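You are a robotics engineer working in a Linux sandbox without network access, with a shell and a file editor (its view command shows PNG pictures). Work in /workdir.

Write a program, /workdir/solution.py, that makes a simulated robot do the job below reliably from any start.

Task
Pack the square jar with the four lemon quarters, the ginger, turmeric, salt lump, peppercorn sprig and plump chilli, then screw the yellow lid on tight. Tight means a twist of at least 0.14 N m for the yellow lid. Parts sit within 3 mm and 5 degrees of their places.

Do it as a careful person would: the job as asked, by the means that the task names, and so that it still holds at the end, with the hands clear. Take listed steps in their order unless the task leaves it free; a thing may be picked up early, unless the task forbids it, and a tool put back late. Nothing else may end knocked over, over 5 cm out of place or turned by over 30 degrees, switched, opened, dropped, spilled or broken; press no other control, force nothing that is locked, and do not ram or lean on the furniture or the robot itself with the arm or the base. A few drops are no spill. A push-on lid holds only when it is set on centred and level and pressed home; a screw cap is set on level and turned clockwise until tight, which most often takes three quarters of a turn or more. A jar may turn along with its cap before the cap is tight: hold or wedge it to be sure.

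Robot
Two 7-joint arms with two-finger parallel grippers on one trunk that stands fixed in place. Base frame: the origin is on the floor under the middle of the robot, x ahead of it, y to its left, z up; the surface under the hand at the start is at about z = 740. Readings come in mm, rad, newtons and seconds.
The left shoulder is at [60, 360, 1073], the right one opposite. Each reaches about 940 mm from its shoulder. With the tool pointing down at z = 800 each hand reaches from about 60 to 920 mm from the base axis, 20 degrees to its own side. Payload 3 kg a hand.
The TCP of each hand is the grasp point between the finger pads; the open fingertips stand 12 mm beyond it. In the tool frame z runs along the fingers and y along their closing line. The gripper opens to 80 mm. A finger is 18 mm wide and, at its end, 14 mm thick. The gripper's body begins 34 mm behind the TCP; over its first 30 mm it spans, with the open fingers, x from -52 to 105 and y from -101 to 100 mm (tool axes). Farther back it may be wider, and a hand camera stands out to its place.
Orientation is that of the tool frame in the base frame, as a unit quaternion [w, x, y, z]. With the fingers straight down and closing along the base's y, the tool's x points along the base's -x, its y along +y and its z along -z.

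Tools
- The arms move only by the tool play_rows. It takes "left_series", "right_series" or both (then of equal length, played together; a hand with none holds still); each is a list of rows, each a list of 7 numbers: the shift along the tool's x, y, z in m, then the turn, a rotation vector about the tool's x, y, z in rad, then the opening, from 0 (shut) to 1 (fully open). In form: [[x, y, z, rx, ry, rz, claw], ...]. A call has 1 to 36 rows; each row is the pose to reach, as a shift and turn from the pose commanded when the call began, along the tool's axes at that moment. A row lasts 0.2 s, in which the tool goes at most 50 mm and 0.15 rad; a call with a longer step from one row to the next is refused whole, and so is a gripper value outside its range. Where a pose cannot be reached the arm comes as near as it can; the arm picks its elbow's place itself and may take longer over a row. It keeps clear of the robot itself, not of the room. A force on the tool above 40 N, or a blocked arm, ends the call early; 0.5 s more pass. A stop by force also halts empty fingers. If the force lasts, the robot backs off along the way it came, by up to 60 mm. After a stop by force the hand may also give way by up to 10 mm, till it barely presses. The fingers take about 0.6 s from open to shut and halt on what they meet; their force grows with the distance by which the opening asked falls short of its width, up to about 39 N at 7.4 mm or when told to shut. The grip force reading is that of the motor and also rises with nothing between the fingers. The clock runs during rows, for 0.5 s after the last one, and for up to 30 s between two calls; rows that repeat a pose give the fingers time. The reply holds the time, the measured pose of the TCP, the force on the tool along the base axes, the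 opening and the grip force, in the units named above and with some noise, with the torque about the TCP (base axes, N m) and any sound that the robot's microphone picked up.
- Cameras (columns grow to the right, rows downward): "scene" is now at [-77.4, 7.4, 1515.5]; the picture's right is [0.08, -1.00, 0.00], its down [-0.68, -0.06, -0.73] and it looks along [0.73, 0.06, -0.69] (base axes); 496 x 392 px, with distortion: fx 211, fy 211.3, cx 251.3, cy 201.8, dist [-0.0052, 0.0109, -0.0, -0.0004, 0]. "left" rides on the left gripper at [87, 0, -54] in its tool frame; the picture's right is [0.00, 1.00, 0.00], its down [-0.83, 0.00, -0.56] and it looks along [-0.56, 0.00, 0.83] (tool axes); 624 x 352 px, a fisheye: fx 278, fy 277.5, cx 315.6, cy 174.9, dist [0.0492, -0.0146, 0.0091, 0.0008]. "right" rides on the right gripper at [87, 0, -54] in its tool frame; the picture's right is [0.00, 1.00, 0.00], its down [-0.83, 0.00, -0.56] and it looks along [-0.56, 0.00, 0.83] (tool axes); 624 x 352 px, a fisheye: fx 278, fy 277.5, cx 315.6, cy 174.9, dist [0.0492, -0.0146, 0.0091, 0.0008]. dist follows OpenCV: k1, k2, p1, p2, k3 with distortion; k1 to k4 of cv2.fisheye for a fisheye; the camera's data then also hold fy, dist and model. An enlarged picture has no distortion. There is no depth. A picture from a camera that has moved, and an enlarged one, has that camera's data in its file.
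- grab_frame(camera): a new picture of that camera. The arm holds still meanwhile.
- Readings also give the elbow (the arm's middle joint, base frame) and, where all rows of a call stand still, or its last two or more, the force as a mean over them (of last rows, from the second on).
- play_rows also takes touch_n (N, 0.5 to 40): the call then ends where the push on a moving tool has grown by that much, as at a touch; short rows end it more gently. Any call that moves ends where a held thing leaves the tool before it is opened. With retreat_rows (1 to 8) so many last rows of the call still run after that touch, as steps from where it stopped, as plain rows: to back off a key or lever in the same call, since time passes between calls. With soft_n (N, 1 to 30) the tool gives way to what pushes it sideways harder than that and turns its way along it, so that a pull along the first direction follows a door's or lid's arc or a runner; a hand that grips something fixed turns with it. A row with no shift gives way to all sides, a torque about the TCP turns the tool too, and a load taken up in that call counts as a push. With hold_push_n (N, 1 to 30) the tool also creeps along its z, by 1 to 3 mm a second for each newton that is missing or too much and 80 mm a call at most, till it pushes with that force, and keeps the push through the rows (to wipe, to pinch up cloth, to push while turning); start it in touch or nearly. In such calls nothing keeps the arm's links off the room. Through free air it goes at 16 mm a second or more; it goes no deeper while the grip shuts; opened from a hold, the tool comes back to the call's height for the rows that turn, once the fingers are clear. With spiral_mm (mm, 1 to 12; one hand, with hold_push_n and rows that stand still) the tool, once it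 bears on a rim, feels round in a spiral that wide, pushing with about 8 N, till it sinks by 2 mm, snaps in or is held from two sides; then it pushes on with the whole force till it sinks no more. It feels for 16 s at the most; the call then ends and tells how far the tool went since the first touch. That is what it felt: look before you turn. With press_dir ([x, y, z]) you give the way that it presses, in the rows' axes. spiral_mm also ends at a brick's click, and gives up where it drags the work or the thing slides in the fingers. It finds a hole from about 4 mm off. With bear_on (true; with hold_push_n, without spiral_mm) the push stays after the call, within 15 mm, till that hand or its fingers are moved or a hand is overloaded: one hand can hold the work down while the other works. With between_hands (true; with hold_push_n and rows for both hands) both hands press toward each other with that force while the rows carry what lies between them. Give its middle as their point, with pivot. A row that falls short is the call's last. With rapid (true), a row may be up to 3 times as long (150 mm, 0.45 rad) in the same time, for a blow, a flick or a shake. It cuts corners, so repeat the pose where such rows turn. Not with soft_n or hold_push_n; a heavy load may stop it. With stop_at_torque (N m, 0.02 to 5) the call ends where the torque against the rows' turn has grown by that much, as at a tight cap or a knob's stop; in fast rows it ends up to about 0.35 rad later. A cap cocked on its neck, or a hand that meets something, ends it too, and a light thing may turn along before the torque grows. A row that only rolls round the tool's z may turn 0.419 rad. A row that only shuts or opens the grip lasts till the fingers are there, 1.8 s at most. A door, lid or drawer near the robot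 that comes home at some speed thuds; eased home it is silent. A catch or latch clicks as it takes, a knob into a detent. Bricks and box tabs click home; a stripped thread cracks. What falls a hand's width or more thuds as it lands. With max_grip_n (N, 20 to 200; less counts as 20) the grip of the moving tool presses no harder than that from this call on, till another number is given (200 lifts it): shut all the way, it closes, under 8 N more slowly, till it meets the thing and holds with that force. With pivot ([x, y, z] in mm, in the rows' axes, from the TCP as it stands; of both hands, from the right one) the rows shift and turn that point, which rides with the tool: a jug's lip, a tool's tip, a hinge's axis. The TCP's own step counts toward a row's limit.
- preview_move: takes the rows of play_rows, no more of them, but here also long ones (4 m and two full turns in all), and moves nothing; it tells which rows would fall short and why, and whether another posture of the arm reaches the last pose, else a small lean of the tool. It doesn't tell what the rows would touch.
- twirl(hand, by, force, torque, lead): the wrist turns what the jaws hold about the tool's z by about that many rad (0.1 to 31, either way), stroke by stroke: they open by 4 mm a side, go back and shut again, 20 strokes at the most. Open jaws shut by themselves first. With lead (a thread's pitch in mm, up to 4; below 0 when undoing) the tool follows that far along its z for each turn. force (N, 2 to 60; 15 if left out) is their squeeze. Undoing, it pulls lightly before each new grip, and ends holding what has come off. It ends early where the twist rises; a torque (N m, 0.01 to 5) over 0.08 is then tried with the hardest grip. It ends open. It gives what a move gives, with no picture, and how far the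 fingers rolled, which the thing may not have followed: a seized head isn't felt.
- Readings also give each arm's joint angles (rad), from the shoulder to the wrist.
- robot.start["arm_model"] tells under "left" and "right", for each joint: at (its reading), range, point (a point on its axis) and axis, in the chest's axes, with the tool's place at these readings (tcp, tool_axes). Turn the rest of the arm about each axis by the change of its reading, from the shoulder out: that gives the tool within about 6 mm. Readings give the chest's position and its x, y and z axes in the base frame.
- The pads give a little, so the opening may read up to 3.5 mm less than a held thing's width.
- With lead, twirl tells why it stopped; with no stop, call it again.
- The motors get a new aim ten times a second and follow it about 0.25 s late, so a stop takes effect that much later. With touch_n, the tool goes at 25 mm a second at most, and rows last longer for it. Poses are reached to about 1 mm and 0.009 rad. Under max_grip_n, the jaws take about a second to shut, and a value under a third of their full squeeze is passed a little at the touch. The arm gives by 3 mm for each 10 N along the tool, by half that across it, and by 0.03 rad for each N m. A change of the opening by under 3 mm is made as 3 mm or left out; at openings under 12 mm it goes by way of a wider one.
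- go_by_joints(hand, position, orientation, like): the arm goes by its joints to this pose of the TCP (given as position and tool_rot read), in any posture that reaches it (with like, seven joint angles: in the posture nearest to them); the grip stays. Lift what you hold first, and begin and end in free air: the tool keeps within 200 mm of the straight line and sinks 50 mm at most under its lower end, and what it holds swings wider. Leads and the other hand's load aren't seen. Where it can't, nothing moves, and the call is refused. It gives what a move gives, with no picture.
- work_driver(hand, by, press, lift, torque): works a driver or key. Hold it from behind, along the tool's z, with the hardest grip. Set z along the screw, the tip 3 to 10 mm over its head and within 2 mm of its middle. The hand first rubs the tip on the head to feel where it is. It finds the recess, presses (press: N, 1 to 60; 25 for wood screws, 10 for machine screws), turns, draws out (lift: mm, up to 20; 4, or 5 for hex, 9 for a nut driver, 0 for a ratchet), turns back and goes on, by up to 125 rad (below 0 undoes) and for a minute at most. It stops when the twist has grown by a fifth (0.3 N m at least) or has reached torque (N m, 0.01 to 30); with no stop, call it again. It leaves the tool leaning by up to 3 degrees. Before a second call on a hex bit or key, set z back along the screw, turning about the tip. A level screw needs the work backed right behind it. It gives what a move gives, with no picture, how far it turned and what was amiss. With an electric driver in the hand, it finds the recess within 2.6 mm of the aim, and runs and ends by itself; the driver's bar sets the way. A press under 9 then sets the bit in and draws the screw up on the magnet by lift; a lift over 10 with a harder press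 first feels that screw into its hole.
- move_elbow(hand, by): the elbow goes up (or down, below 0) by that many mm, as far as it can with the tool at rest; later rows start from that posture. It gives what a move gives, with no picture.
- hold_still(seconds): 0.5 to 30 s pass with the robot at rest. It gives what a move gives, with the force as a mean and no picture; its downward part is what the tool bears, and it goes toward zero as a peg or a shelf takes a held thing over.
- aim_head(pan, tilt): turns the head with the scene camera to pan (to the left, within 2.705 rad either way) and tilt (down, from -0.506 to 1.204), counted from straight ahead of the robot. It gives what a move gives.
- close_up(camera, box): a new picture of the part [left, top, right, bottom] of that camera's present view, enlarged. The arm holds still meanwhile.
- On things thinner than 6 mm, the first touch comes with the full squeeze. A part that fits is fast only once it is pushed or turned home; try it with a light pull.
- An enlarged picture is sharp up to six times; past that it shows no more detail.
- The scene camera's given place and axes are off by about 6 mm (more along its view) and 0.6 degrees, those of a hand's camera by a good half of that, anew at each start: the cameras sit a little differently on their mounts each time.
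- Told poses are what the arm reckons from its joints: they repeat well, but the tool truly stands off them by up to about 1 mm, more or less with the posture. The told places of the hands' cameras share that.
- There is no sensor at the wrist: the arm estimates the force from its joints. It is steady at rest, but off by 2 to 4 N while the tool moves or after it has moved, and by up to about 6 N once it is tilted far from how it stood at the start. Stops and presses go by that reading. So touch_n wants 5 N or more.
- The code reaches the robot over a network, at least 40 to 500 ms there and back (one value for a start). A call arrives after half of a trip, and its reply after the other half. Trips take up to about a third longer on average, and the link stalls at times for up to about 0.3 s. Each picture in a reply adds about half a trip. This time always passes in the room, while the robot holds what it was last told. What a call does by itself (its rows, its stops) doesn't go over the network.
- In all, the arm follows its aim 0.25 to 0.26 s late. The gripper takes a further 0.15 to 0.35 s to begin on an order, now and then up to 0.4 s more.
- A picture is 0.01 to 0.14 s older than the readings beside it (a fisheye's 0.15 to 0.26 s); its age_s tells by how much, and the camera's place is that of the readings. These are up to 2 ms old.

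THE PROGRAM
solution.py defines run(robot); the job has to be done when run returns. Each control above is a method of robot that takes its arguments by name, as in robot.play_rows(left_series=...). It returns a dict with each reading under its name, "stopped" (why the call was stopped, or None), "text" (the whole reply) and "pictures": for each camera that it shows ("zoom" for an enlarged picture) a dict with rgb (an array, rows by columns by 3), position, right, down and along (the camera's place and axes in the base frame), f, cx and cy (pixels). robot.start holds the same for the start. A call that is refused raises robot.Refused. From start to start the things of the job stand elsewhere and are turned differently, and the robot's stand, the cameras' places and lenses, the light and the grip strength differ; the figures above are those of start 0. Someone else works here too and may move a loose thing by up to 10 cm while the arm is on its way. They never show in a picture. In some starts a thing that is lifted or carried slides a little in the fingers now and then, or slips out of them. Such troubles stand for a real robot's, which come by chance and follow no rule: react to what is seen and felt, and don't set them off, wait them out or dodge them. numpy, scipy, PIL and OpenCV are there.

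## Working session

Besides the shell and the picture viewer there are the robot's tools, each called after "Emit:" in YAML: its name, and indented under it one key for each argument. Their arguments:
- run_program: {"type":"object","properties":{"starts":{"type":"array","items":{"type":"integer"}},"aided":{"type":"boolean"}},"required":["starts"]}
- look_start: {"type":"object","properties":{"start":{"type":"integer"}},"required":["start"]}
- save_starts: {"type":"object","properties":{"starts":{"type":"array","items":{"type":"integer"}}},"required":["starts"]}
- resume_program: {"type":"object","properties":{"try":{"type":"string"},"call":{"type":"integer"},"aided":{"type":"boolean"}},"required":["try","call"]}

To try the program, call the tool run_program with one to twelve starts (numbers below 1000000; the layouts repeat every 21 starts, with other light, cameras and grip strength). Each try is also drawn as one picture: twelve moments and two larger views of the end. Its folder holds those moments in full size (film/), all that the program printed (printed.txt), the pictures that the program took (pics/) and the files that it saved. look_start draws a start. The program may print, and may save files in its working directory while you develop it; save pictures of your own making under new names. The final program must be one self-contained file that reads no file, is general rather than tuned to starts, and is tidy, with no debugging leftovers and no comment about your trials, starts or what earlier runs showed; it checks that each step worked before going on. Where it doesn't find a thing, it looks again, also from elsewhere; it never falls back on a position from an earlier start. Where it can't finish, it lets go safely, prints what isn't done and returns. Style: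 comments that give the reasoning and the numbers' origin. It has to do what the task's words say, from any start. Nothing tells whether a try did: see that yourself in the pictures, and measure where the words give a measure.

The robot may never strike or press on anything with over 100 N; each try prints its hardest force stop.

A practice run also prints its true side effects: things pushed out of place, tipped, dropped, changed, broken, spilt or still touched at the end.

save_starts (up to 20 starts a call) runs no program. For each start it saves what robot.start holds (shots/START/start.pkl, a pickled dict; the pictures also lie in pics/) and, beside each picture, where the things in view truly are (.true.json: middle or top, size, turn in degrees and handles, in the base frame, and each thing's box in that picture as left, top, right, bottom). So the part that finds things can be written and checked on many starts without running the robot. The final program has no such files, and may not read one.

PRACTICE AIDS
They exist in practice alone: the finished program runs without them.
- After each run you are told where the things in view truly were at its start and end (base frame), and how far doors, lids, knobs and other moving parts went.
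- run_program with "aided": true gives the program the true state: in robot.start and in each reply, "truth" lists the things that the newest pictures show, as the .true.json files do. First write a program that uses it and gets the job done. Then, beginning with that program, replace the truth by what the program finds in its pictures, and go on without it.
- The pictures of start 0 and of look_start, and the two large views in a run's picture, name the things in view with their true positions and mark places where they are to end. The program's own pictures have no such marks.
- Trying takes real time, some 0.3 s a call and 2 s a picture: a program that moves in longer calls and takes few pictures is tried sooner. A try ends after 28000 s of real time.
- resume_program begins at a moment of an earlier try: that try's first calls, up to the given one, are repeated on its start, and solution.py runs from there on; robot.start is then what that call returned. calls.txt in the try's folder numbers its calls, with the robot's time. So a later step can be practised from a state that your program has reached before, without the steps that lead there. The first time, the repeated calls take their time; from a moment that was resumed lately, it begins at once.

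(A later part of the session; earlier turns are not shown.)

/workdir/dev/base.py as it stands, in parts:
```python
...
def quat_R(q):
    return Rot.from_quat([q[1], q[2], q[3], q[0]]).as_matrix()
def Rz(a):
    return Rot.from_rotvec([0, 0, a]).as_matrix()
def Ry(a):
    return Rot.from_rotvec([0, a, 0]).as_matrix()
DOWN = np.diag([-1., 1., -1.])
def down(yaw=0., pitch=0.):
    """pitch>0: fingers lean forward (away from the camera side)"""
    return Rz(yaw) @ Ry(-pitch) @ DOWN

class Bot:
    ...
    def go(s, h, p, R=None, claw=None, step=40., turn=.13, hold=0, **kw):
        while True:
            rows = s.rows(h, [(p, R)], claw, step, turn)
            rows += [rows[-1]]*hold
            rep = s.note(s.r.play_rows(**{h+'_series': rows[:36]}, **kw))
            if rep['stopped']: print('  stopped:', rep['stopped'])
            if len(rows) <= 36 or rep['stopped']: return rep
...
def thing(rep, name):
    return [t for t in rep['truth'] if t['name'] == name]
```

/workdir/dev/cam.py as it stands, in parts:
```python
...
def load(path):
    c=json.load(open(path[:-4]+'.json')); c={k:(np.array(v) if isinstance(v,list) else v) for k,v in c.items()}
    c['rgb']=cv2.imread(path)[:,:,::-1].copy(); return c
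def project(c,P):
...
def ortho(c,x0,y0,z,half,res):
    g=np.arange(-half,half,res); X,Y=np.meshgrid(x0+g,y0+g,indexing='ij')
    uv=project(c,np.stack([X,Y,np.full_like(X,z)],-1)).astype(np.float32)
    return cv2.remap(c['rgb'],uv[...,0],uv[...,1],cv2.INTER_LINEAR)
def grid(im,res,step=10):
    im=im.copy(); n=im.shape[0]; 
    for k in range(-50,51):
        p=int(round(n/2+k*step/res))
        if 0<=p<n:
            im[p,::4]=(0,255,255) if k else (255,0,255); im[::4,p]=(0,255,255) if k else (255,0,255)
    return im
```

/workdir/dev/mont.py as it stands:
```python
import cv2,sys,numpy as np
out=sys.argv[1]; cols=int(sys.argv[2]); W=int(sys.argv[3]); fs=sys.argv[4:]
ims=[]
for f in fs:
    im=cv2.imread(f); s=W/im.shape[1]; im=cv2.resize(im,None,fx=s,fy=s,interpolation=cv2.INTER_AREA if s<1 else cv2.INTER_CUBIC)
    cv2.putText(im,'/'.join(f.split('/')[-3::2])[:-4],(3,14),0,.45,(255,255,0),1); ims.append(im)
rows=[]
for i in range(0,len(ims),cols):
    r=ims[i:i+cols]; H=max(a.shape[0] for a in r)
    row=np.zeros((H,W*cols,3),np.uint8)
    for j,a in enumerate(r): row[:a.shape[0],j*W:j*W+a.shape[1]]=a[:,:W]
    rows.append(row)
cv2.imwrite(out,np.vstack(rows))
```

View /workdir/pics/a.png

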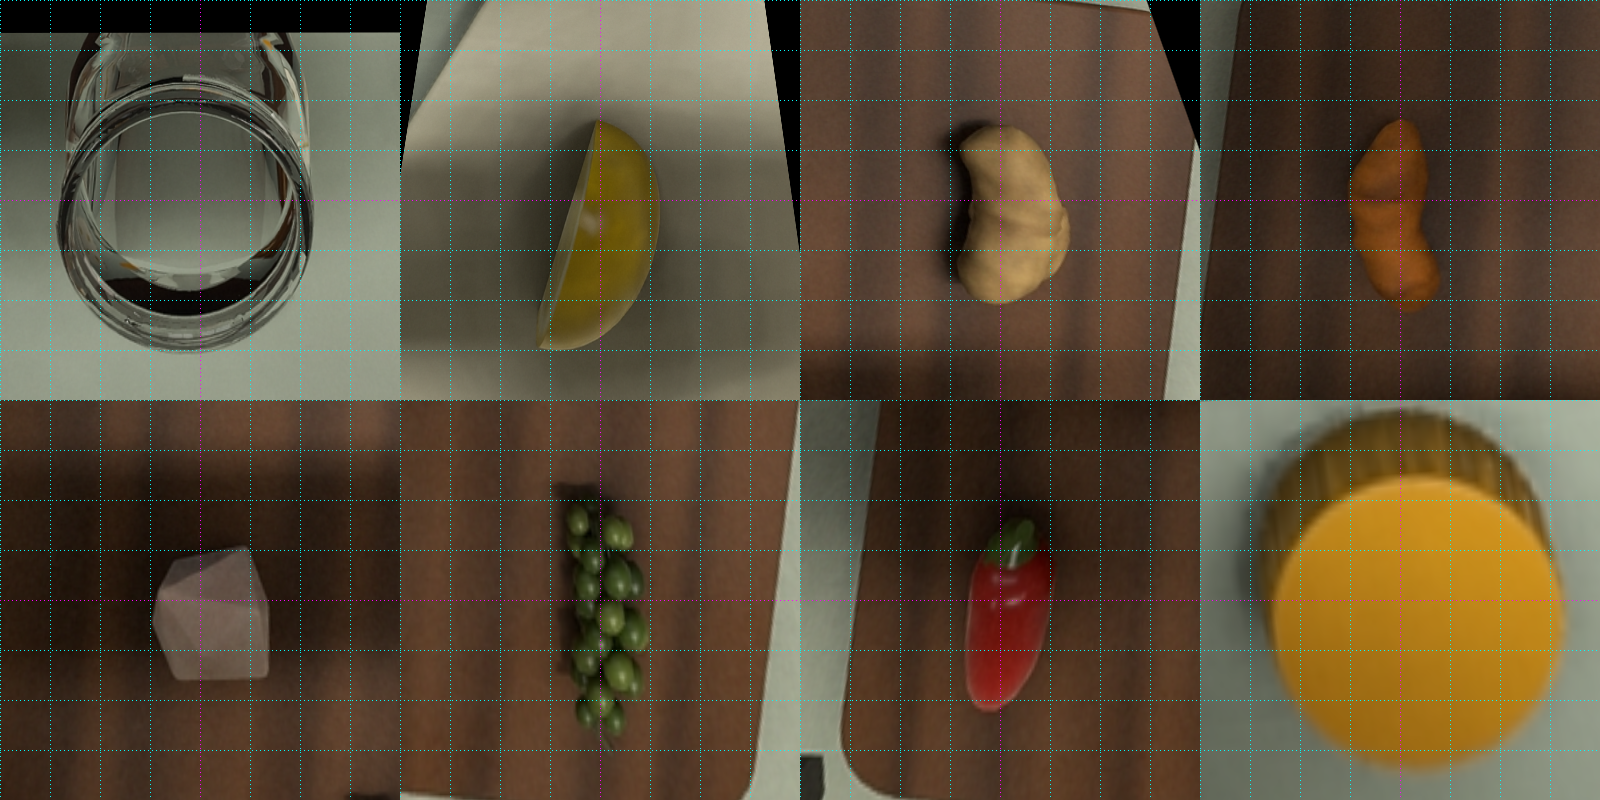

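```bash
cd /workdir/dev; cat > kin.py <<'E'
class Arm:
    def __init__(s, model, chest):
        s.q0=np.array(model['at']); s.lim=np.array(model['range']); s.pt=np.array(model['point'])+chest
        s.ax=np.array(model['axis']); s.ax/=np.linalg.norm(s.ax,axis=1)[:,None]
        s.tcp=np.array(model['tcp'])+chest; s.R0=np.array(model['tool_axes']).T
        s.K=[np.array([[0,-a[2],a[1]],[a[2],0,-a[0]],[-a[1],a[0],0]]) for a in s.ax]
    def fk(s,q):
        R=np.eye(3); t=np.zeros(3); P=np.empty((7,3)); A=np.empty((7,3))
        for i,d in enumerate(q-s.q0):
            P[i]=R@s.pt[i]+t; A[i]=R@s.ax[i]
            R=R@(np.eye(3)+np.sin(d)*s.K[i]+(1-np.cos(d))*s.K[i]@s.K[i]); t=P[i]-R@s.pt[i]
        return R@s.tcp+t, R@s.R0, P, A
    def ik(s,p,R,q,n=80):
        q=np.array(q,float)
        for _ in range(n):
            pc,Rc,P,A=s.fk(q)
            e=np.r_[(p-pc)/300,cv2.Rodrigues(R@Rc.T)[0].ravel()]
            if np.linalg.norm(e)<1e-3: break
            J=np.vstack([np.cross(A,pc-P).T/300,A.T])
            dq=J.T@np.linalg.solve(J@J.T+2e-3*np.eye(6),e)
            q=np.clip(q+dq*min(1,.3/np.abs(dq).max()),s.lim[:,0]+.03,s.lim[:,1]-.03)
        return q,np.linalg.norm(e)*300
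def tool(head,lean,flip=True):
    return Rz(head)@Ry(-lean)@DOWN@Rz(np.pi*flip)
E
cat > t.py <<'E'
exec(open('base.py').read()); exec(open('kin.py').read())
import json,glob
np.set_printoptions(precision=2,suppress=True,linewidth=160)
for s in range(6):
    d=pickle.load(open(f'../shots/{s}/start.pkl','rb'))
    for h in ('left','right'):
        c=d['pictures'][h]; R=quat_R(d[h+'_tool_rot']); print(s,h,R.T@(c['position']-d[h+'_position']),R.T@c['along']*100,R.T@c['right']*100,c['f'],c['cx'],c['cy'],c['dist'])
d=pickle.load(open(f'../shots/0/start.pkl','rb'))
A={h:Arm(d['arm_model'][h],np.array(d['chest position'])) for h in ('left','right')}
print(A['left'].fk(np.array([0.209, 0.688, 0.161, 1.356, -0.113, 1.11, 0.386]))[:2])
for s in range(21):
    th={}
    for f in glob.glob(f'../shots/{s}/pics/*.true.json'):
        for t in json.load(open(f))['things']: th[(t['name'],tuple(t['centre']))]=t
    out=[]
    for k in sorted(th):
        t=th[k]; n=t['name']
        if 'board' in n or 'lid' in n: continue
        h='left' if 'lemon' in n or 'jar' in n else 'right'
        hd=np.radians(t['yaw']+45 if 'salt' not in n else 20); p=np.array(t['centre'])+[0,0,3]
        if 'jar' in n: p[2]=870; hd=0
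        for lean in range(0,60,5):
            q0=A[h].q0.copy(); q0[6]-=np.pi
            q,e=A[h].ik(p,tool(hd,np.radians(lean)),q0)
            if e<.5 and q[3]>.65: break
        out.append(f'{n[:4]} {lean}')
    print(s,out)
E
python3 t.py
```

```text
0 left [ 86.1   0.3 -53.4] [-56.15   0.12  82.75] [  0.1  100.    -0.08] 278.0 315.6 174.9 [ 0.05 -0.01  0.01  0.  ]
0 right [ 85.6  -1.  -53.2] [-56.21   0.08  82.71] [  0.14 100.    -0.01] 278.0 315.6 174.9 [ 0.05 -0.01  0.01  0.  ]
1 left [ 85.8    0.27 -53.6 ] [-56.19  -0.12  82.72] [ -0.05 100.     0.12] 278.0 315.6 174.9 [ 0.05 -0.01  0.01  0.  ]
1 right [ 85.9   -1.13 -53.3 ] [-56.26  -0.11  82.68] [ -0.03 100.     0.12] 278.0 315.6 174.9 [ 0.05 -0.01  0.01  0.  ]
2 left [ 86.8   -0.67 -53.6 ] [-56.4    0.08  82.58] [  0.13 100.    -0.01] 278.0 315.6 174.9 [ 0.05 -0.01  0.01  0.  ]
2 right [ 88.2   0.  -53.5] [-56.31  -0.02  82.64] [  0.06 100.     0.06] 278.0 315.6 174.9 [ 0.05 -0.01  0.01  0.  ]
3 left [ 86.8  -0.4 -53.5] [-56.2   -0.16  82.72] [ -0.25 100.     0.03] 278.0 315.6 174.9 [ 0.05 -0.01  0.01  0.  ]
3 right [ 88.1   0.  -53.4] [-56.19  -0.13  82.73] [ -0.26 100.    -0.01] 278.0 315.6 174.9 [ 0.05 -0.01  0.01  0.  ]
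4 left [ 87.1    0.37 -53.4 ] [-56.05  -0.1   82.81] [ -0.18 100.     0.01] 278.0 315.6 174.9 [ 0.05 -0.01  0.01  0.  ]
4 right [ 86.19   1.8  -53.17] [-56.11  -0.03  82.77] [ -0.04 100.     0.  ] 278.0 315.6 174.9 [ 0.05 -0.01  0.01  0.  ]
5 left [ 86.9   0.3 -53.7] [-56.15   0.04  82.75] [ -0.01 100.    -0.05] 278.0 315.6 174.9 [ 0.05 -0.01  0.01  0.  ]
5 right [ 86.4   1.1 -53. ] [-56.23   0.07  82.69] [  0.05 100.    -0.05] 278.0 315.6 174.9 [ 0.05 -0.01  0.01  0.  ]
(array([751.79, 125.21, 959.47]), array([[-1., -0., -0.],
       [-0.,  1.,  0.],
       [ 0.,  0., -1.]]))
0 ['ging 0', 'lemo 0', 'lemo 0', 'lemo 0', 'lemo 0', 'pepp 40', 'plum 15', 'rock 5', 'squa 0', 'turm 0']
1 ['ging 0', 'lemo 0', 'lemo 0', 'lemo 0', 'lemo 0', 'pepp 40', 'plum 20', 'rock 5', 'squa 0', 'turm 0']
2 ['ging 0', 'lemo 0', 'lemo 0', 'lemo 25', 'lemo 35', 'pepp 0', 'plum 0', 'rock 0', 'squa 0', 'turm 0']
3 ['ging 0', 'lemo 0', 'lemo 0', 'lemo 0', 'lemo 0', 'pepp 5', 'plum 0', 'rock 0', 'squa 0', 'turm 0']
4 ['ging 0', 'lemo 0', 'lemo 0', 'lemo 0', 'lemo 0', 'pepp 30', 'plum 20', 'rock 5', 'squa 0', 'turm 0']
5 ['ging 0', 'lemo 0', 'lemo 0', 'lemo 0', 'lemo 0', 'pepp 0', 'plum 0', 'rock 0', 'squa 0', 'turm 0']
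6 ['ging 0', 'lemo 0', 'lemo 0', 'lemo 0', 'lemo 0', 'pepp 10', 'plum 0', 'rock 0', 'squa 0', 'turm 0']
7 ['ging 0', 'lemo 0', 'lemo 0', 'lemo 0', 'lemo 0', 'pepp 0', 'plum 0', 'rock 0', 'squa 0', 'turm 0']
8 ['ging 0', 'lemo 0', 'lemo 0', 'lemo 0', 'lemo 0', 'pepp 15', 'plum 0', 'rock 0', 'squa 0', 'turm 0']
9 ['ging 0', 'lemo 0', 'lemo 0', 'lemo 0', 'lemo 0', 'pepp 30', 'plum 15', 'rock 0', 'squa 0', 'turm 0']
10 ['ging 0', 'lemo 0', 'lemo 0', 'lemo 0', 'lemo 5', 'pepp 5', 'plum 0', 'rock 0', 'squa 0', 'turm 0']
11 ['ging 0', 'lemo 0', 'lemo 0', 'lemo 0', 'lemo 0', 'pepp 5', 'plum 0', 'rock 0', 'squa 5', 'turm 0']
12 ['ging 0', 'lemo 0', 'lemo 0', 'lemo 0', 'lemo 0', 'pepp 0', 'plum 0', 'rock 0', 'squa 0', 'turm 0']
13 ['ging 0', 'lemo 0', 'lemo 0', 'lemo 0', 'lemo 0', 'pepp 0', 'plum 0', 'rock 0', 'squa 0', 'turm 0']
14 ['ging 0', 'lemo 0', 'lemo 0', 'lemo 0', 'lemo 0', 'pepp 0', 'plum 0', 'rock 0', 'squa 0', 'turm 0']
15 ['ging 0', 'lemo 0', 'lemo 0', 'lemo 0', 'lemo 0', 'pepp 25', 'plum 5', 'rock 0', 'squa 0', 'turm 0']
16 ['ging 0', 'lemo 0', 'lemo 0', 'lemo 0', 'lemo 0', 'pepp 35', 'plum 10', 'rock 0', 'squa 0', 'turm 0']
17 ['ging 0', 'lemo 0', 'lemo 0', 'lemo 0', 'lemo 5', 'pepp 30', 'plum 15', 'rock 0', 'squa 0', 'turm 0']
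18 ['ging 0', 'lemo 0', 'lemo 0', 'lemo 0', 'lemo 0', 'pepp 25', 'plum 0', 'rock 0', 'squa 0', 'turm 0']
19 ['ging 0', 'lemo 0', 'lemo 0', 'lemo 0', 'lemo 0', 'pepp 25', 'plum 5', 'rock 0', 'squa 0', 'turm 0']
20 ['ging 0', 'lemo 0', 'lemo 0', 'lemo 0', 'lemo 0', 'pepp 0', 'plum 0', 'rock 0', 'squa 0', 'turm 0']
```

```bash
cd /workdir; cat > dev/e1.py <<'E'
def tool(head,lean,flip=True):
    return Rz(head)@Ry(-lean)@DOWN@Rz(np.pi*flip)
def run(robot):
    b = Bot(robot)
    jar = np.array(thing(robot.start,'square jar')[0]['centre'])
    log=[]
    def snap(cam,box=None):
        r = robot.close_up(camera=cam, box=box) if box else robot.grab_frame(camera=cam)
        log.append((r['pictures'], {k:v for k,v in b.last.items() if k!='pictures'}))
    b.go('left', [650, 300, 950], down(0), claw=0.25)
    b.go('right', [650, -100, 1000], down(0)@Rz(1.57))
    r=b.go('right', [650, -60, 950], tool(np.pi/2,np.radians(56+0),True)); print(r['text'])
    snap('right')
    r=b.go('right', [650, -30, 940], tool(np.pi/2,np.radians(105),True)); print(r['text'])
    snap('right')
    snap('right',[230,0,400,170])
    b.go('left', [650, 300, 950], down(np.pi/2), claw=0.25)
    snap('right',[230,0,400,170])
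    r=b.go('right', [jar[0], jar[1]-150, 830], tool(np.pi/2,np.radians(88),True)); print(r['text'])
    snap('right')
    snap('right',[230,60,400,300])
    snap('scene',[180,140,330,250])
    r=b.go('left', [650, 560, 900], down(0), claw=1)
    snap('left')
    snap('left',[150,230,260,340])
    snap('left',[150,200,480,350])
    pickle.dump(log,open('log.pkl','wb'))
E
cat dev/base.py dev/e1.py > solution.py
```

```text
(no output)
```

Emit:
run_program:
  starts: [0]
  aided: true

```text
start 0: the program ran to its end; ended at 26 s after 17 calls; force stops 0; side effects: none; picture: runs/005_start0/film.png
truly, at the start (base frame, mm): square jar middle [752.0, 125.0, 804.0], turned -89.0 degrees; lemon quarter middle [719.0, 388.0, 759.0], turned -87.0 degrees; lemon quarter middle [670.0, 325.0, 759.0], turned -62.0 degrees; lemon quarter middle [798.0, 333.0, 759.0], turned -70.0 degrees; lemon quarter middle [752.0, 273.0, 759.0], turned -95.0 degrees; ginger knob middle [745.0, -6.0, 759.0], turned -57.0 degrees; turmeric finger middle [740.0, -90.0, 758.0], turned -42.0 degrees; rock salt lump middle [804.0, -56.0, 759.0], turned -132.0 degrees; peppercorn sprig middle [868.0, -17.0, 757.0], turned -47.0 degrees; plump chilli middle [858.0, -113.0, 757.0], turned -50.0 degrees; yellow lid middle [637.0, 146.0, 748.0], turned -103.0 degrees; spice board middle [805.0, -55.0, 745.0], turned -97.0 degrees; lemon board middle [739.0, 334.0, 745.0], turned -122.0 degrees
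truly, at the end (base frame, mm): square jar middle [752.0, 125.0, 804.0], turned -89.0 degrees; lemon quarter middle [719.0, 388.0, 759.0], turned -87.0 degrees; lemon quarter middle [670.0, 325.0, 759.0], turned -62.0 degrees; lemon quarter middle [798.0, 333.0, 759.0], turned -70.0 degrees; lemon quarter middle [752.0, 273.0, 759.0], turned -95.0 degrees; ginger knob middle [745.0, -6.0, 759.0], turned -57.0 degrees; peppercorn sprig middle [868.0, -17.0, 757.0], turned -47.0 degrees; yellow lid middle [637.0, 146.0, 748.0], turned -103.0 degrees; spice board middle [805.0, -55.0, 745.0], turned -97.0 degrees; lemon board middle [739.0, 334.0, 745.0], turned -122.0 degrees; airlock middle [900.0, 735.0, 784.0], turned -90.0 degrees; airlock holder middle [900.0, 770.0, 753.0], turned -90.0 degrees; airlock cap middle [975.0, 650.0, 746.0], turned -90.0 degrees
time_s: 8.1
left_position: [649.9, 300.4, 949.9]
left_tool_rot: [0.0, 0.0, 1.0, 0.0]
left_force: [-2.7, 1.3, -0.6]
left_ft_torque: [-0.12, -0.34, 0.17]
left_gripper_width: 19.7
left_gripper_force: 0.1
left_joint angles: [0.031, 0.278, 0.073, 2.033, -0.028, 0.831, 0.119]
left_elbow: [225.0, 349.0, 1354.2]
right_position: [650.4, -60.0, 950.8]
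right_tool_rot: [-0.331, 0.623, 0.626, 0.333]
right_force: [-0.2, 1.3, 0.8]
right_ft_torque: [-0.34, -0.04, -0.08]
right_gripper_width: 79.9
right_gripper_force: 0.0
right_joint angles: [0.051, 0.464, 0.278, 1.915, 1.192, 0.881, 0.986]
right_elbow: [271.1, -327.2, 1320.0]
right joints allow a turn about the tool's z of: [1.047, -4.712]
chest position: [-0.0, -0.1, 1072.9]
chest axes: [[1.0, 0.0, 0.0001], [0.0, 1.0, 0.0], [-0.0001, 0.0, 1.0]]
head pan, tilt: [0.086, 0.756]
time_s: 11.2
left_position: [650.0, 300.4, 949.7]
left_tool_rot: [0.0, 0.0, 1.0, 0.0]
left_force: [-2.1, 1.2, 0.0]
left_ft_torque: [-0.13, -0.16, 0.09]
left_gripper_width: 19.7
left_gripper_force: 0.0
left_joint angles: [0.031, 0.278, 0.073, 2.033, -0.028, 0.831, 0.119]
left_elbow: [225.0, 349.0, 1354.2]
right_position: [650.2, -29.8, 939.8]
right_tool_rot: [-0.562, 0.429, 0.428, 0.562]
right_force: [0.3, -0.4, 1.5]
right_ft_torque: [-0.14, -0.22, 0.01]
right_gripper_width: 79.9
right_gripper_force: 0.0
right_joint angles: [-0.192, 0.853, 0.464, 1.789, 1.635, 1.442, 0.513]
right_elbow: [348.0, -378.0, 1224.8]
right joints allow a turn about the tool's z of: [1.396, -4.189]
chest position: [0.2, -0.1, 1072.9]
chest axes: [[1.0, 0.0, -0.0001], [0.0, 1.0, 0.0], [0.0001, 0.0, 1.0]]
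head pan, tilt: [0.086, 0.756]
time_s: 18.4
left_position: [649.9, 299.4, 950.2]
left_tool_rot: [-0.001, 0.707, -0.707, 0.0]
left_force: [0.7, 1.0, -0.7]
left_ft_torque: [-0.16, 0.06, 0.07]
left_gripper_width: 19.7
left_gripper_force: 0.0
left_joint angles: [0.213, 0.278, -0.115, 2.033, 0.04, 0.831, 1.646]
left_elbow: [224.1, 334.0, 1354.0]
right_position: [751.9, -24.6, 830.0]
right_tool_rot: [-0.493, 0.506, 0.51, 0.49]
right_force: [-0.5, -0.2, 0.8]
right_ft_torque: [-0.16, -0.16, -0.17]
right_gripper_width: 79.9
right_gripper_force: 0.1
right_joint angles: [0.007, 1.189, 0.307, 1.225, 1.44, 1.257, 0.75]
right_elbow: [382.0, -332.9, 1117.9]
right joints allow a turn about the tool's z of: [1.222, -4.363]
chest position: [-0.0, -0.1, 1072.9]
chest axes: [[1.0, 0.0, 0.0001], [0.0, 1.0, 0.0], [-0.0001, 0.0, 1.0]]
head pan, tilt: [0.086, 0.756]
```

```bash
cd /workdir; ls runs/005_start0 runs/005_start0/pics/*png | tr '\n' ' '; python3 dev/mont.py pics/a.png 3 560 $(ls runs/005_start0/pics/*.png | grep -v 000_ | tail -n +2)
```

```text
runs/005_start0/pics/000_left.png runs/005_start0/pics/000_right.png runs/005_start0/pics/000_scene.png runs/005_start0/pics/005_right.png runs/005_start0/pics/008_right.png runs/005_start0/pics/009_zoom.png runs/005_start0/pics/011_zoom.png runs/005_start0/pics/014_right.png runs/005_start0/pics/015_zoom.png runs/005_start0/pics/016_zoom.png runs/005_start0/pics/019_left.png runs/005_start0/pics/020_zoom.png runs/005_start0/pics/021_zoom.png  runs/005_start0: calls.txt film film.png log.pkl pics printed.txt solution.py 
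```

View /workdir/pics/a.png

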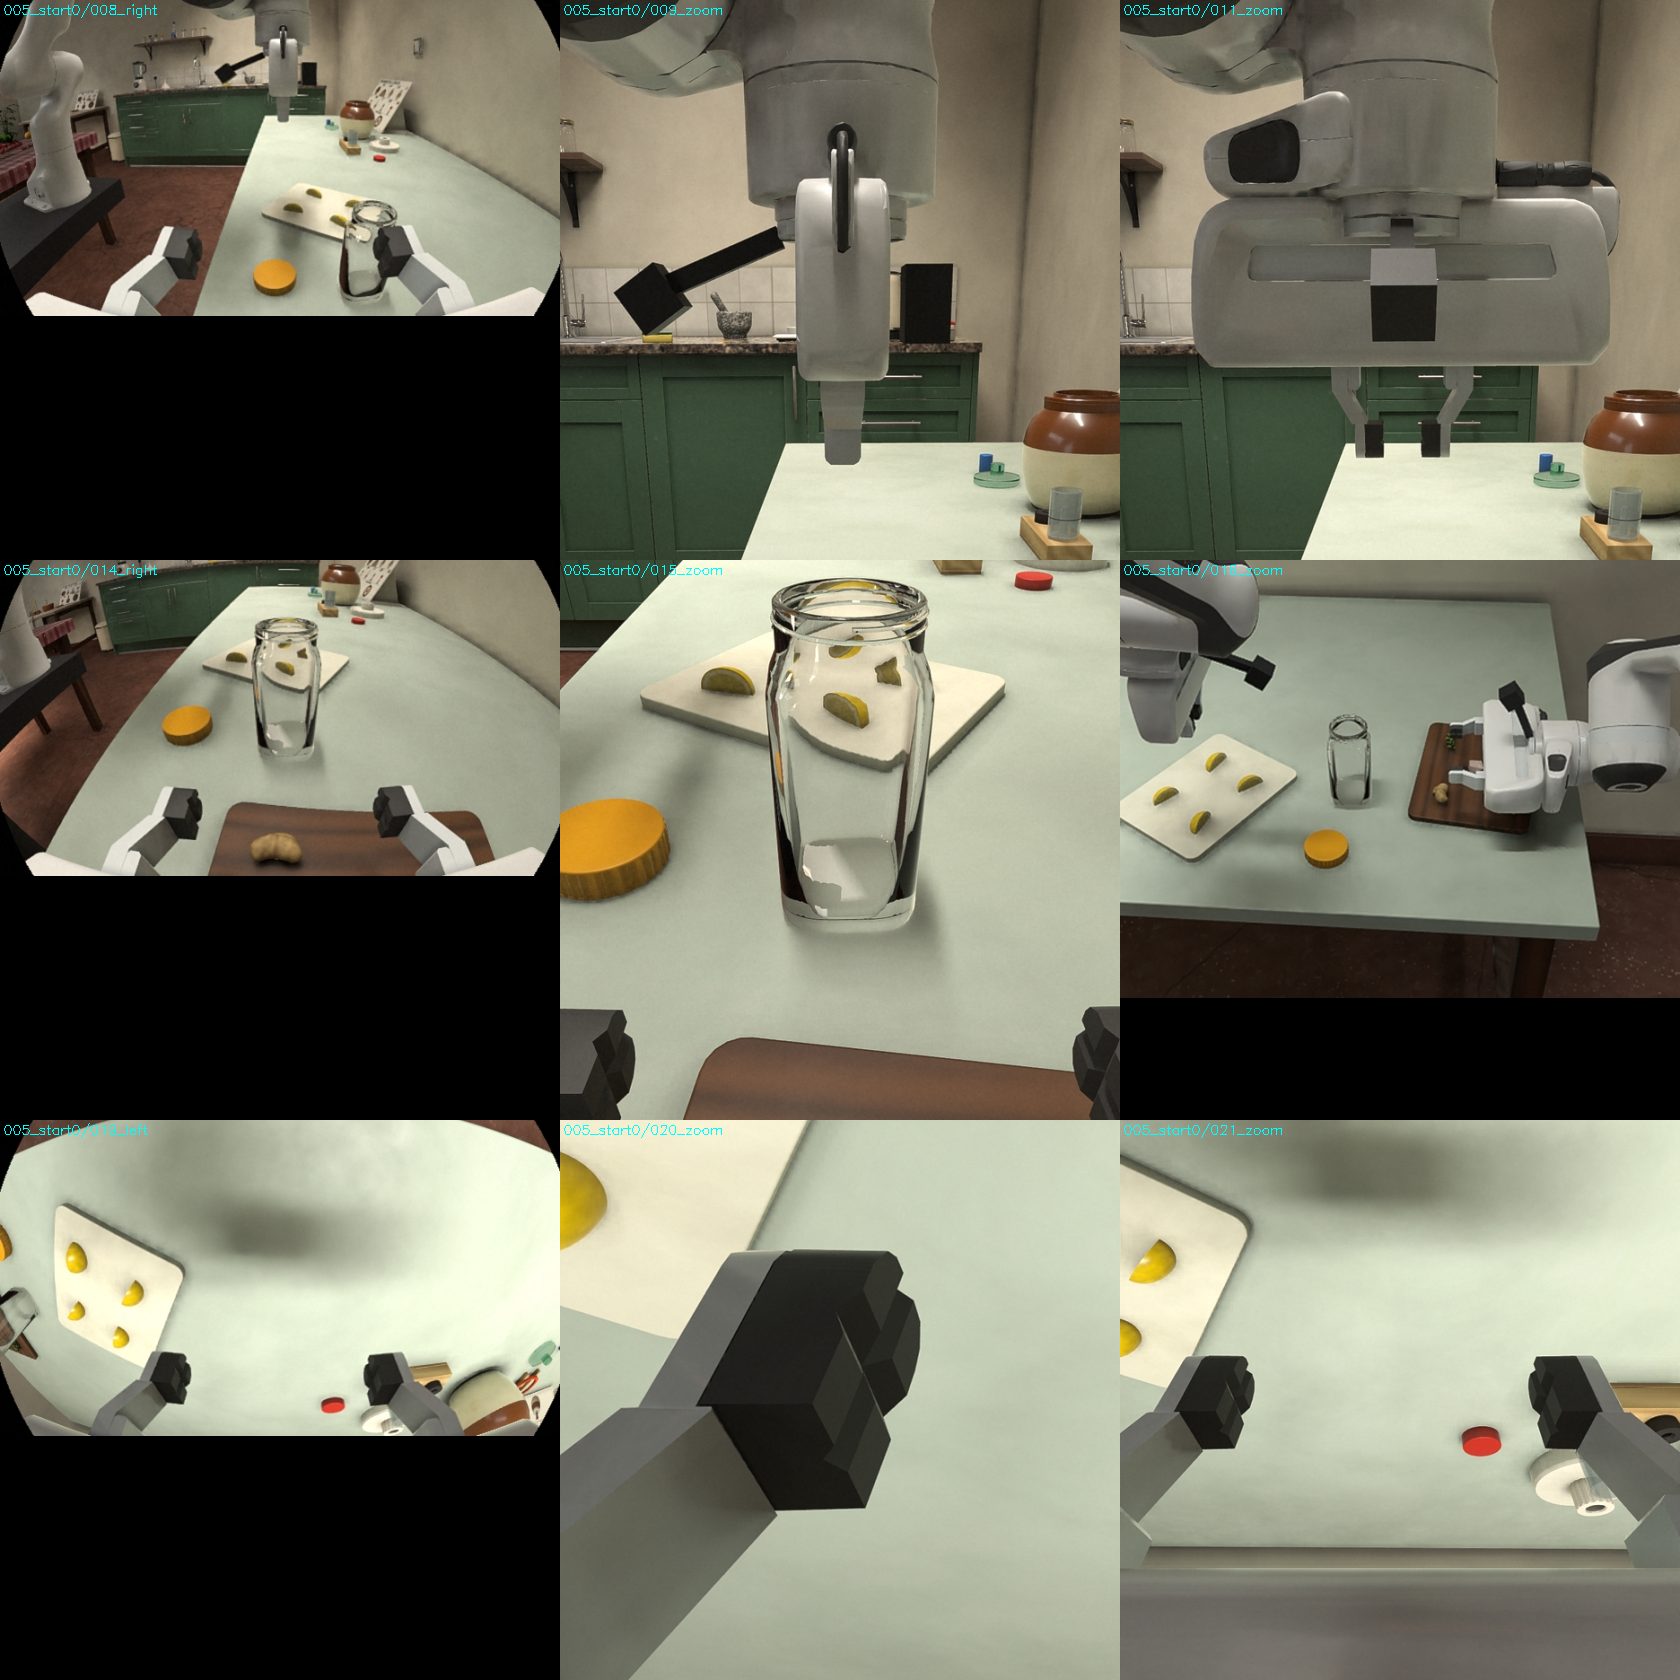

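```bash
cd /workdir/dev; cat > t.py <<'E'
from cam import *
d='../runs/005_start0/pics/'
def plane(c,o,u,v,half,res):
    g=np.arange(-half,half,res); V,U=np.meshgrid(g,g,indexing='ij')
    P=np.array(o)+U[...,None]*np.array(u)+V[...,None]*np.array(v)
    uv=project(c,P).astype(np.float32); return cv2.remap(c['rgb'],uv[...,0],uv[...,1],cv2.INTER_LINEAR)
ims=[grid(plane(load(d+'009_zoom.png'),[650,300,1050],[1,0,0],[0,0,-1],120,.4),.4,20),
 grid(plane(load(d+'011_zoom.png'),[650,300,1050],[1,0,0],[0,0,-1],120,.4),.4,20),
 grid(plane(load(d+'015_zoom.png'),[752,125,810],[1,0,0],[0,0,-1],75,.25),.25,10)]
cv2.imwrite('../pics/a.png',np.hstack(ims)[:,:,::-1])
c=load('../runs/004_start0/pics/000_left.png')
import pickle
o=[]
for s in (2,7):
    c=pickle.load(open(f'../shots/{s}/start.pkl','rb'))['pictures']['left']
    o.append(grid(ortho(c,800,200,740,450,1.5),1.5,100))
cv2.imwrite('../pics/b.png',np.hstack(o)[:,:,::-1])
E
python3 t.py
```

```text
(no output)
```

View /workdir/pics/a.png

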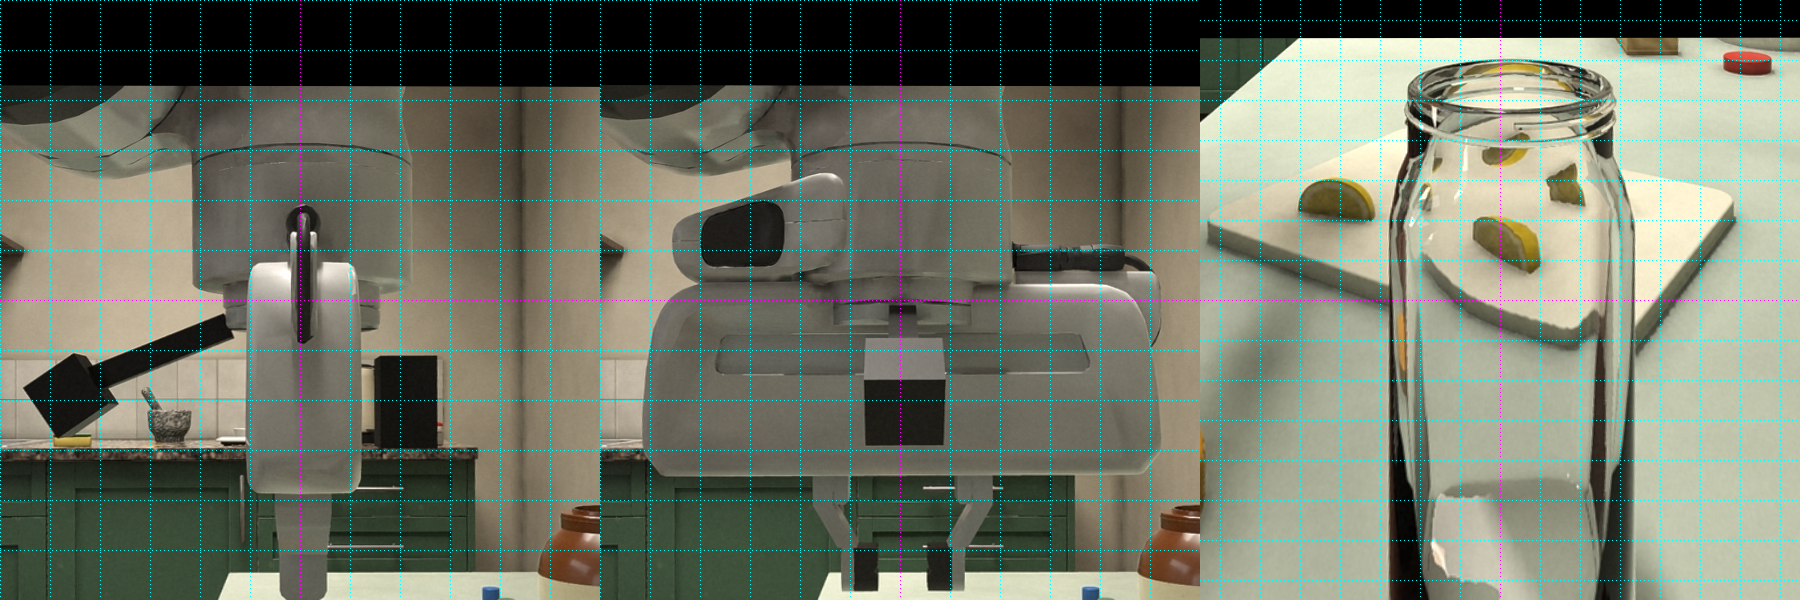

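View /workdir/pics/b.png

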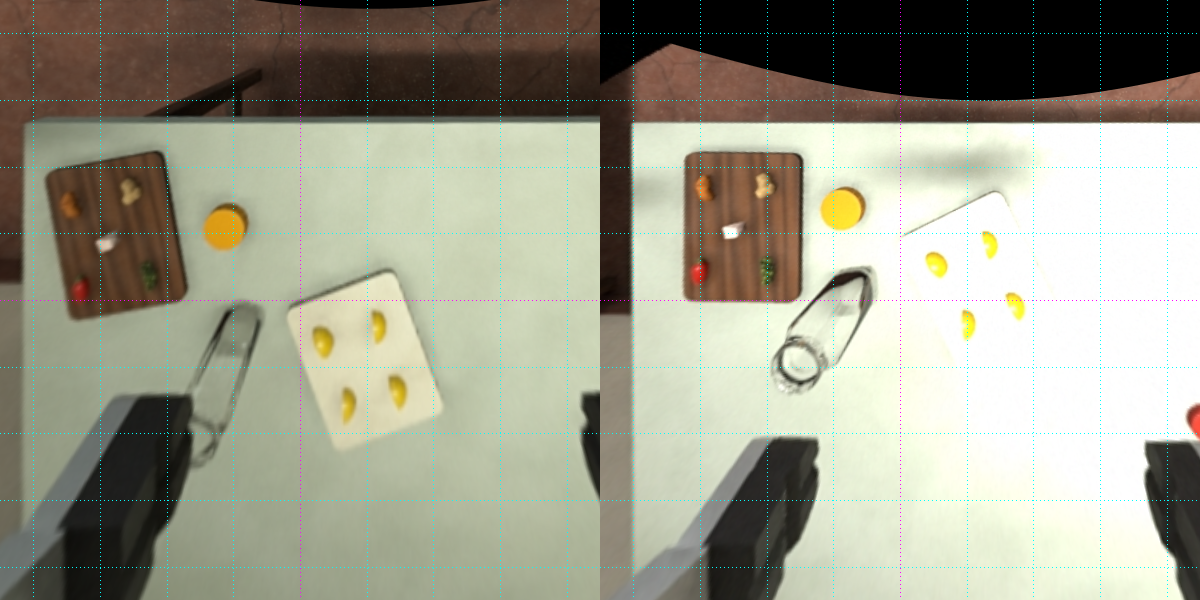

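```bash
cd /workdir/dev; cat > lay.py <<'E'
import json,glob
def layout(s):
    th={}
    for f in glob.glob(f'/workdir/shots/{s}/pics/*.true.json'):
        for t in json.load(open(f))['things']: th[(t['name'],tuple(t['centre']))]=t
    return [th[k] for k in sorted(th)]
E
cat > t.py <<'E'
exec(open('base.py').read()); exec(open('kin.py').read())
from lay import *
def box(x,y,z,step=8):
    g=[np.linspace(a,b,int(np.ceil((b-a)/step))+1) for a,b in (x,y,z)]
    return np.stack(np.meshgrid(*g),-1).reshape(-1,3)
H=np.vstack([box((-21,21),(-103,103),(-107,-34)),box((-53,-27),(-20,20),(-80,-42)),box((70,108),(-15,15),(-82,-46)),box((-44,44),(-44,44),(-200,-104),15)])
def clear(p,R,jar):
    P=H@R.T+p; c=np.array(jar['centre']); q=(P-c)@Rz(np.radians(jar['yaw']))
    d=np.linalg.norm(np.maximum(np.abs(q[:,:2])-19,0),axis=1)-10
    d=np.maximum(d,P[:,2]-868)
    return min(d.min(),P[:,2].min()-750)
d=pickle.load(open(f'../shots/0/start.pkl','rb'))
A={h:Arm(d['arm_model'][h],np.array(d['chest position'])) for h in ('left','right')}
for s in range(21):
    L=layout(s); jar=[t for t in L if 'jar' in t['name']][0]; out=[]
    for t in L:
        n=t['name']
        if 'board' in n or 'lid' in n or 'jar' in n: continue
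        h='left' if 'lemon' in n else 'right'
        hd=np.radians(t['yaw']+45 if 'salt' not in n else 20); p=np.array(t['centre']); p[2]=764
        best=None
        for dev in (0,10,-10,20,-20,30,-30,45,-45,60,-60,90):
            for lean in range(0,50,5):
                R=tool(hd+np.radians(dev),np.radians(lean))
                if clear(p,R,jar)<6: continue
                q0=A[h].q0.copy(); q0[6]-=np.pi
                q,e=A[h].ik(p,R,q0)
                if e<.5 and q[3]>.62: best=(dev,lean);break
            if best: break
        if best is None or best[0] or best[1]>20: out.append(f'{n[:4]} {best} d={np.round(p[:2]-jar["centre"][:2])}')
    print(s,out)
E
python3 t.py
```

```text
0 ['ging (20, 45) d=[  -7. -131.]', 'pepp (0, 40) d=[ 116. -142.]']
1 ['pepp None d=[  68. -110.]']
2 ['lemo (0, 25) d=[ 90. 225.]', 'lemo (0, 35) d=[109. 153.]']
3 []
4 ['lemo (0, 25) d=[-71. 126.]', 'pepp (10, 30) d=[  99. -119.]']
5 ['lemo (-10, 25) d=[-61. 105.]', 'lemo (30, 0) d=[ 35. 117.]', 'pepp (0, 25) d=[ -23. -116.]']
6 []
7 ['lemo (10, 0) d=[-37. 120.]', 'pepp (0, 30) d=[ -29. -122.]']
8 ['pepp (20, 35) d=[  15. -141.]']
9 ['pepp (10, 30) d=[  86. -130.]']
10 ['lemo (-10, 30) d=[-19. 135.]', 'lemo (10, 0) d=[ 78. 124.]', 'pepp (20, 30) d=[   9. -104.]']
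11 []
12 []
13 ['pepp (-10, 0) d=[  36. -125.]']
14 []
15 ['pepp (30, 45) d=[  33. -126.]']
16 ['ging (20, 35) d=[ -33. -106.]', 'lemo (-10, 40) d=[-54. 107.]', 'lemo (20, 0) d=[ 42. 122.]', 'pepp (-10, 40) d=[  89. -127.]']
17 ['ging (0, 25) d=[ -46. -114.]', 'pepp None d=[  78. -105.]']
18 ['pepp (0, 25) d=[  51. -166.]']
19 ['lemo (-10, 30) d=[  5. 101.]', 'pepp (45, 25) d=[  37. -117.]']
20 ['pepp (20, 25) d=[  16. -121.]']
```

```bash
cd /workdir/dev; cat > t.py <<'E'
exec(open('base.py').read()); exec(open('kin.py').read())
from lay import *
from scipy.spatial import cKDTree
def box(x,y,z,step=8):
    g=[np.linspace(a,b,int(np.ceil((b-a)/step))+1) for a,b in (x,y,z)]
    return np.stack(np.meshgrid(*g),-1).reshape(-1,3)
H=np.vstack([box((-21,21),(-103,103),(-107,-34)),box((-53,-27),(-20,20),(-80,-42)),box((70,108),(-15,15),(-82,-46)),box((-44,44),(-44,44),(-200,-104),15),box((-9,9),(-45,45),(-34,12))])
d=pickle.load(open(f'../shots/0/start.pkl','rb'))
A={h:Arm(d['arm_model'][h],np.array(d['chest position'])) for h in ('left','right')}
gx,gy=np.meshgrid(np.arange(530,1000,2.),np.arange(-210,500,2.),indexing='ij'); G=np.stack([gx,gy],-1)
ims=[]
for s in range(21):
    L=layout(s); jar=[t for t in L if 'jar' in t['name']][0]
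    ok={'left':np.ones(gx.shape,bool),'right':np.ones(gx.shape,bool)}
    free=gx>535+37+15
    for t in L:
        n=t['name']
        if 'lid' in n: free&=np.linalg.norm(G-t['centre'][:2],axis=-1)>30+37+4
        if 'board' in n or 'lid' in n or 'jar' in n: continue
        h='left' if 'lemon' in n else 'right'
        hd=np.radians(t['yaw']+45 if 'salt' not in n else 20); p=np.array(t['centre']); p[2]=764
        good=np.zeros(gx.shape,bool)
        for dev in (0,10,-10):
            first=None
            for lean in range(-20,50,5):
                R=tool(hd+np.radians(dev),np.radians(lean))
                P=H@R.T+p
                if P[:,2].min()<750: continue
                q0=A[h].q0.copy(); q0[6]-=np.pi
                q,e=A[h].ik(p,R,q0)
                if not(e<.5 and q[3]>.62): continue
                first=lean if first is None else first
                if lean>max(20,first): break
                good|=cKDTree(P[P[:,2]<875,:2]).query(G)[0]>35+8
        ok[h]&=good
    im=np.full(gx.shape+(3,),60,np.uint8)
    im[ok['left']]=(120,60,60); im[ok['right']]=(60,60,120); im[ok['left']&ok['right']]=(60,150,60)
    px=lambda p:(int((p[1]+210)/2),int((p[0]-530)/2))
    sal=[t for t in L if 'salt' in t['name']][0]; lem=[t for t in L if 'lemon q' in t['name']]
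    for c,yaw in ((sal['centre'],sal['yaw']+35),(np.mean([t['centre'] for t in lem],0),np.mean([t['yaw'] for t in lem])-43.5)):
        Rb=Rz(np.radians(yaw))[:2,:2]; q=(G-c[:2])@Rb
        free&=np.linalg.norm(np.maximum(np.abs(q)-[85,110],0),axis=-1)>35
        cv2.polylines(im,[np.array([px(Rb@[a*85,b*110]+c[:2]) for a,b in((1,1),(1,-1),(-1,-1),(-1,1))])],True,(255,255,255))
    im[free]=np.clip(im[free].astype(int)*1.7,0,255)
    for t in L:
        if 'board' not in t['name']: cv2.circle(im,px(t['centre']),15 if 'lid' in t['name'] or 'jar' in t['name'] else 5,(0,255,255) if 'lid' in t['name'] else (255,255,255),1)
    cv2.putText(im,str(s),(3,14),0,.5,(255,255,255)); ims.append(im)
ims+=[ims[0]*0]*4
cv2.imwrite('../pics/a.png',np.vstack([np.hstack(ims[i:i+5]) for i in range(0,25,5)]))
E
time python3 t.py
```

```text
real	2m54.033s
user	2m53.887s
sys	0m0.272s
```

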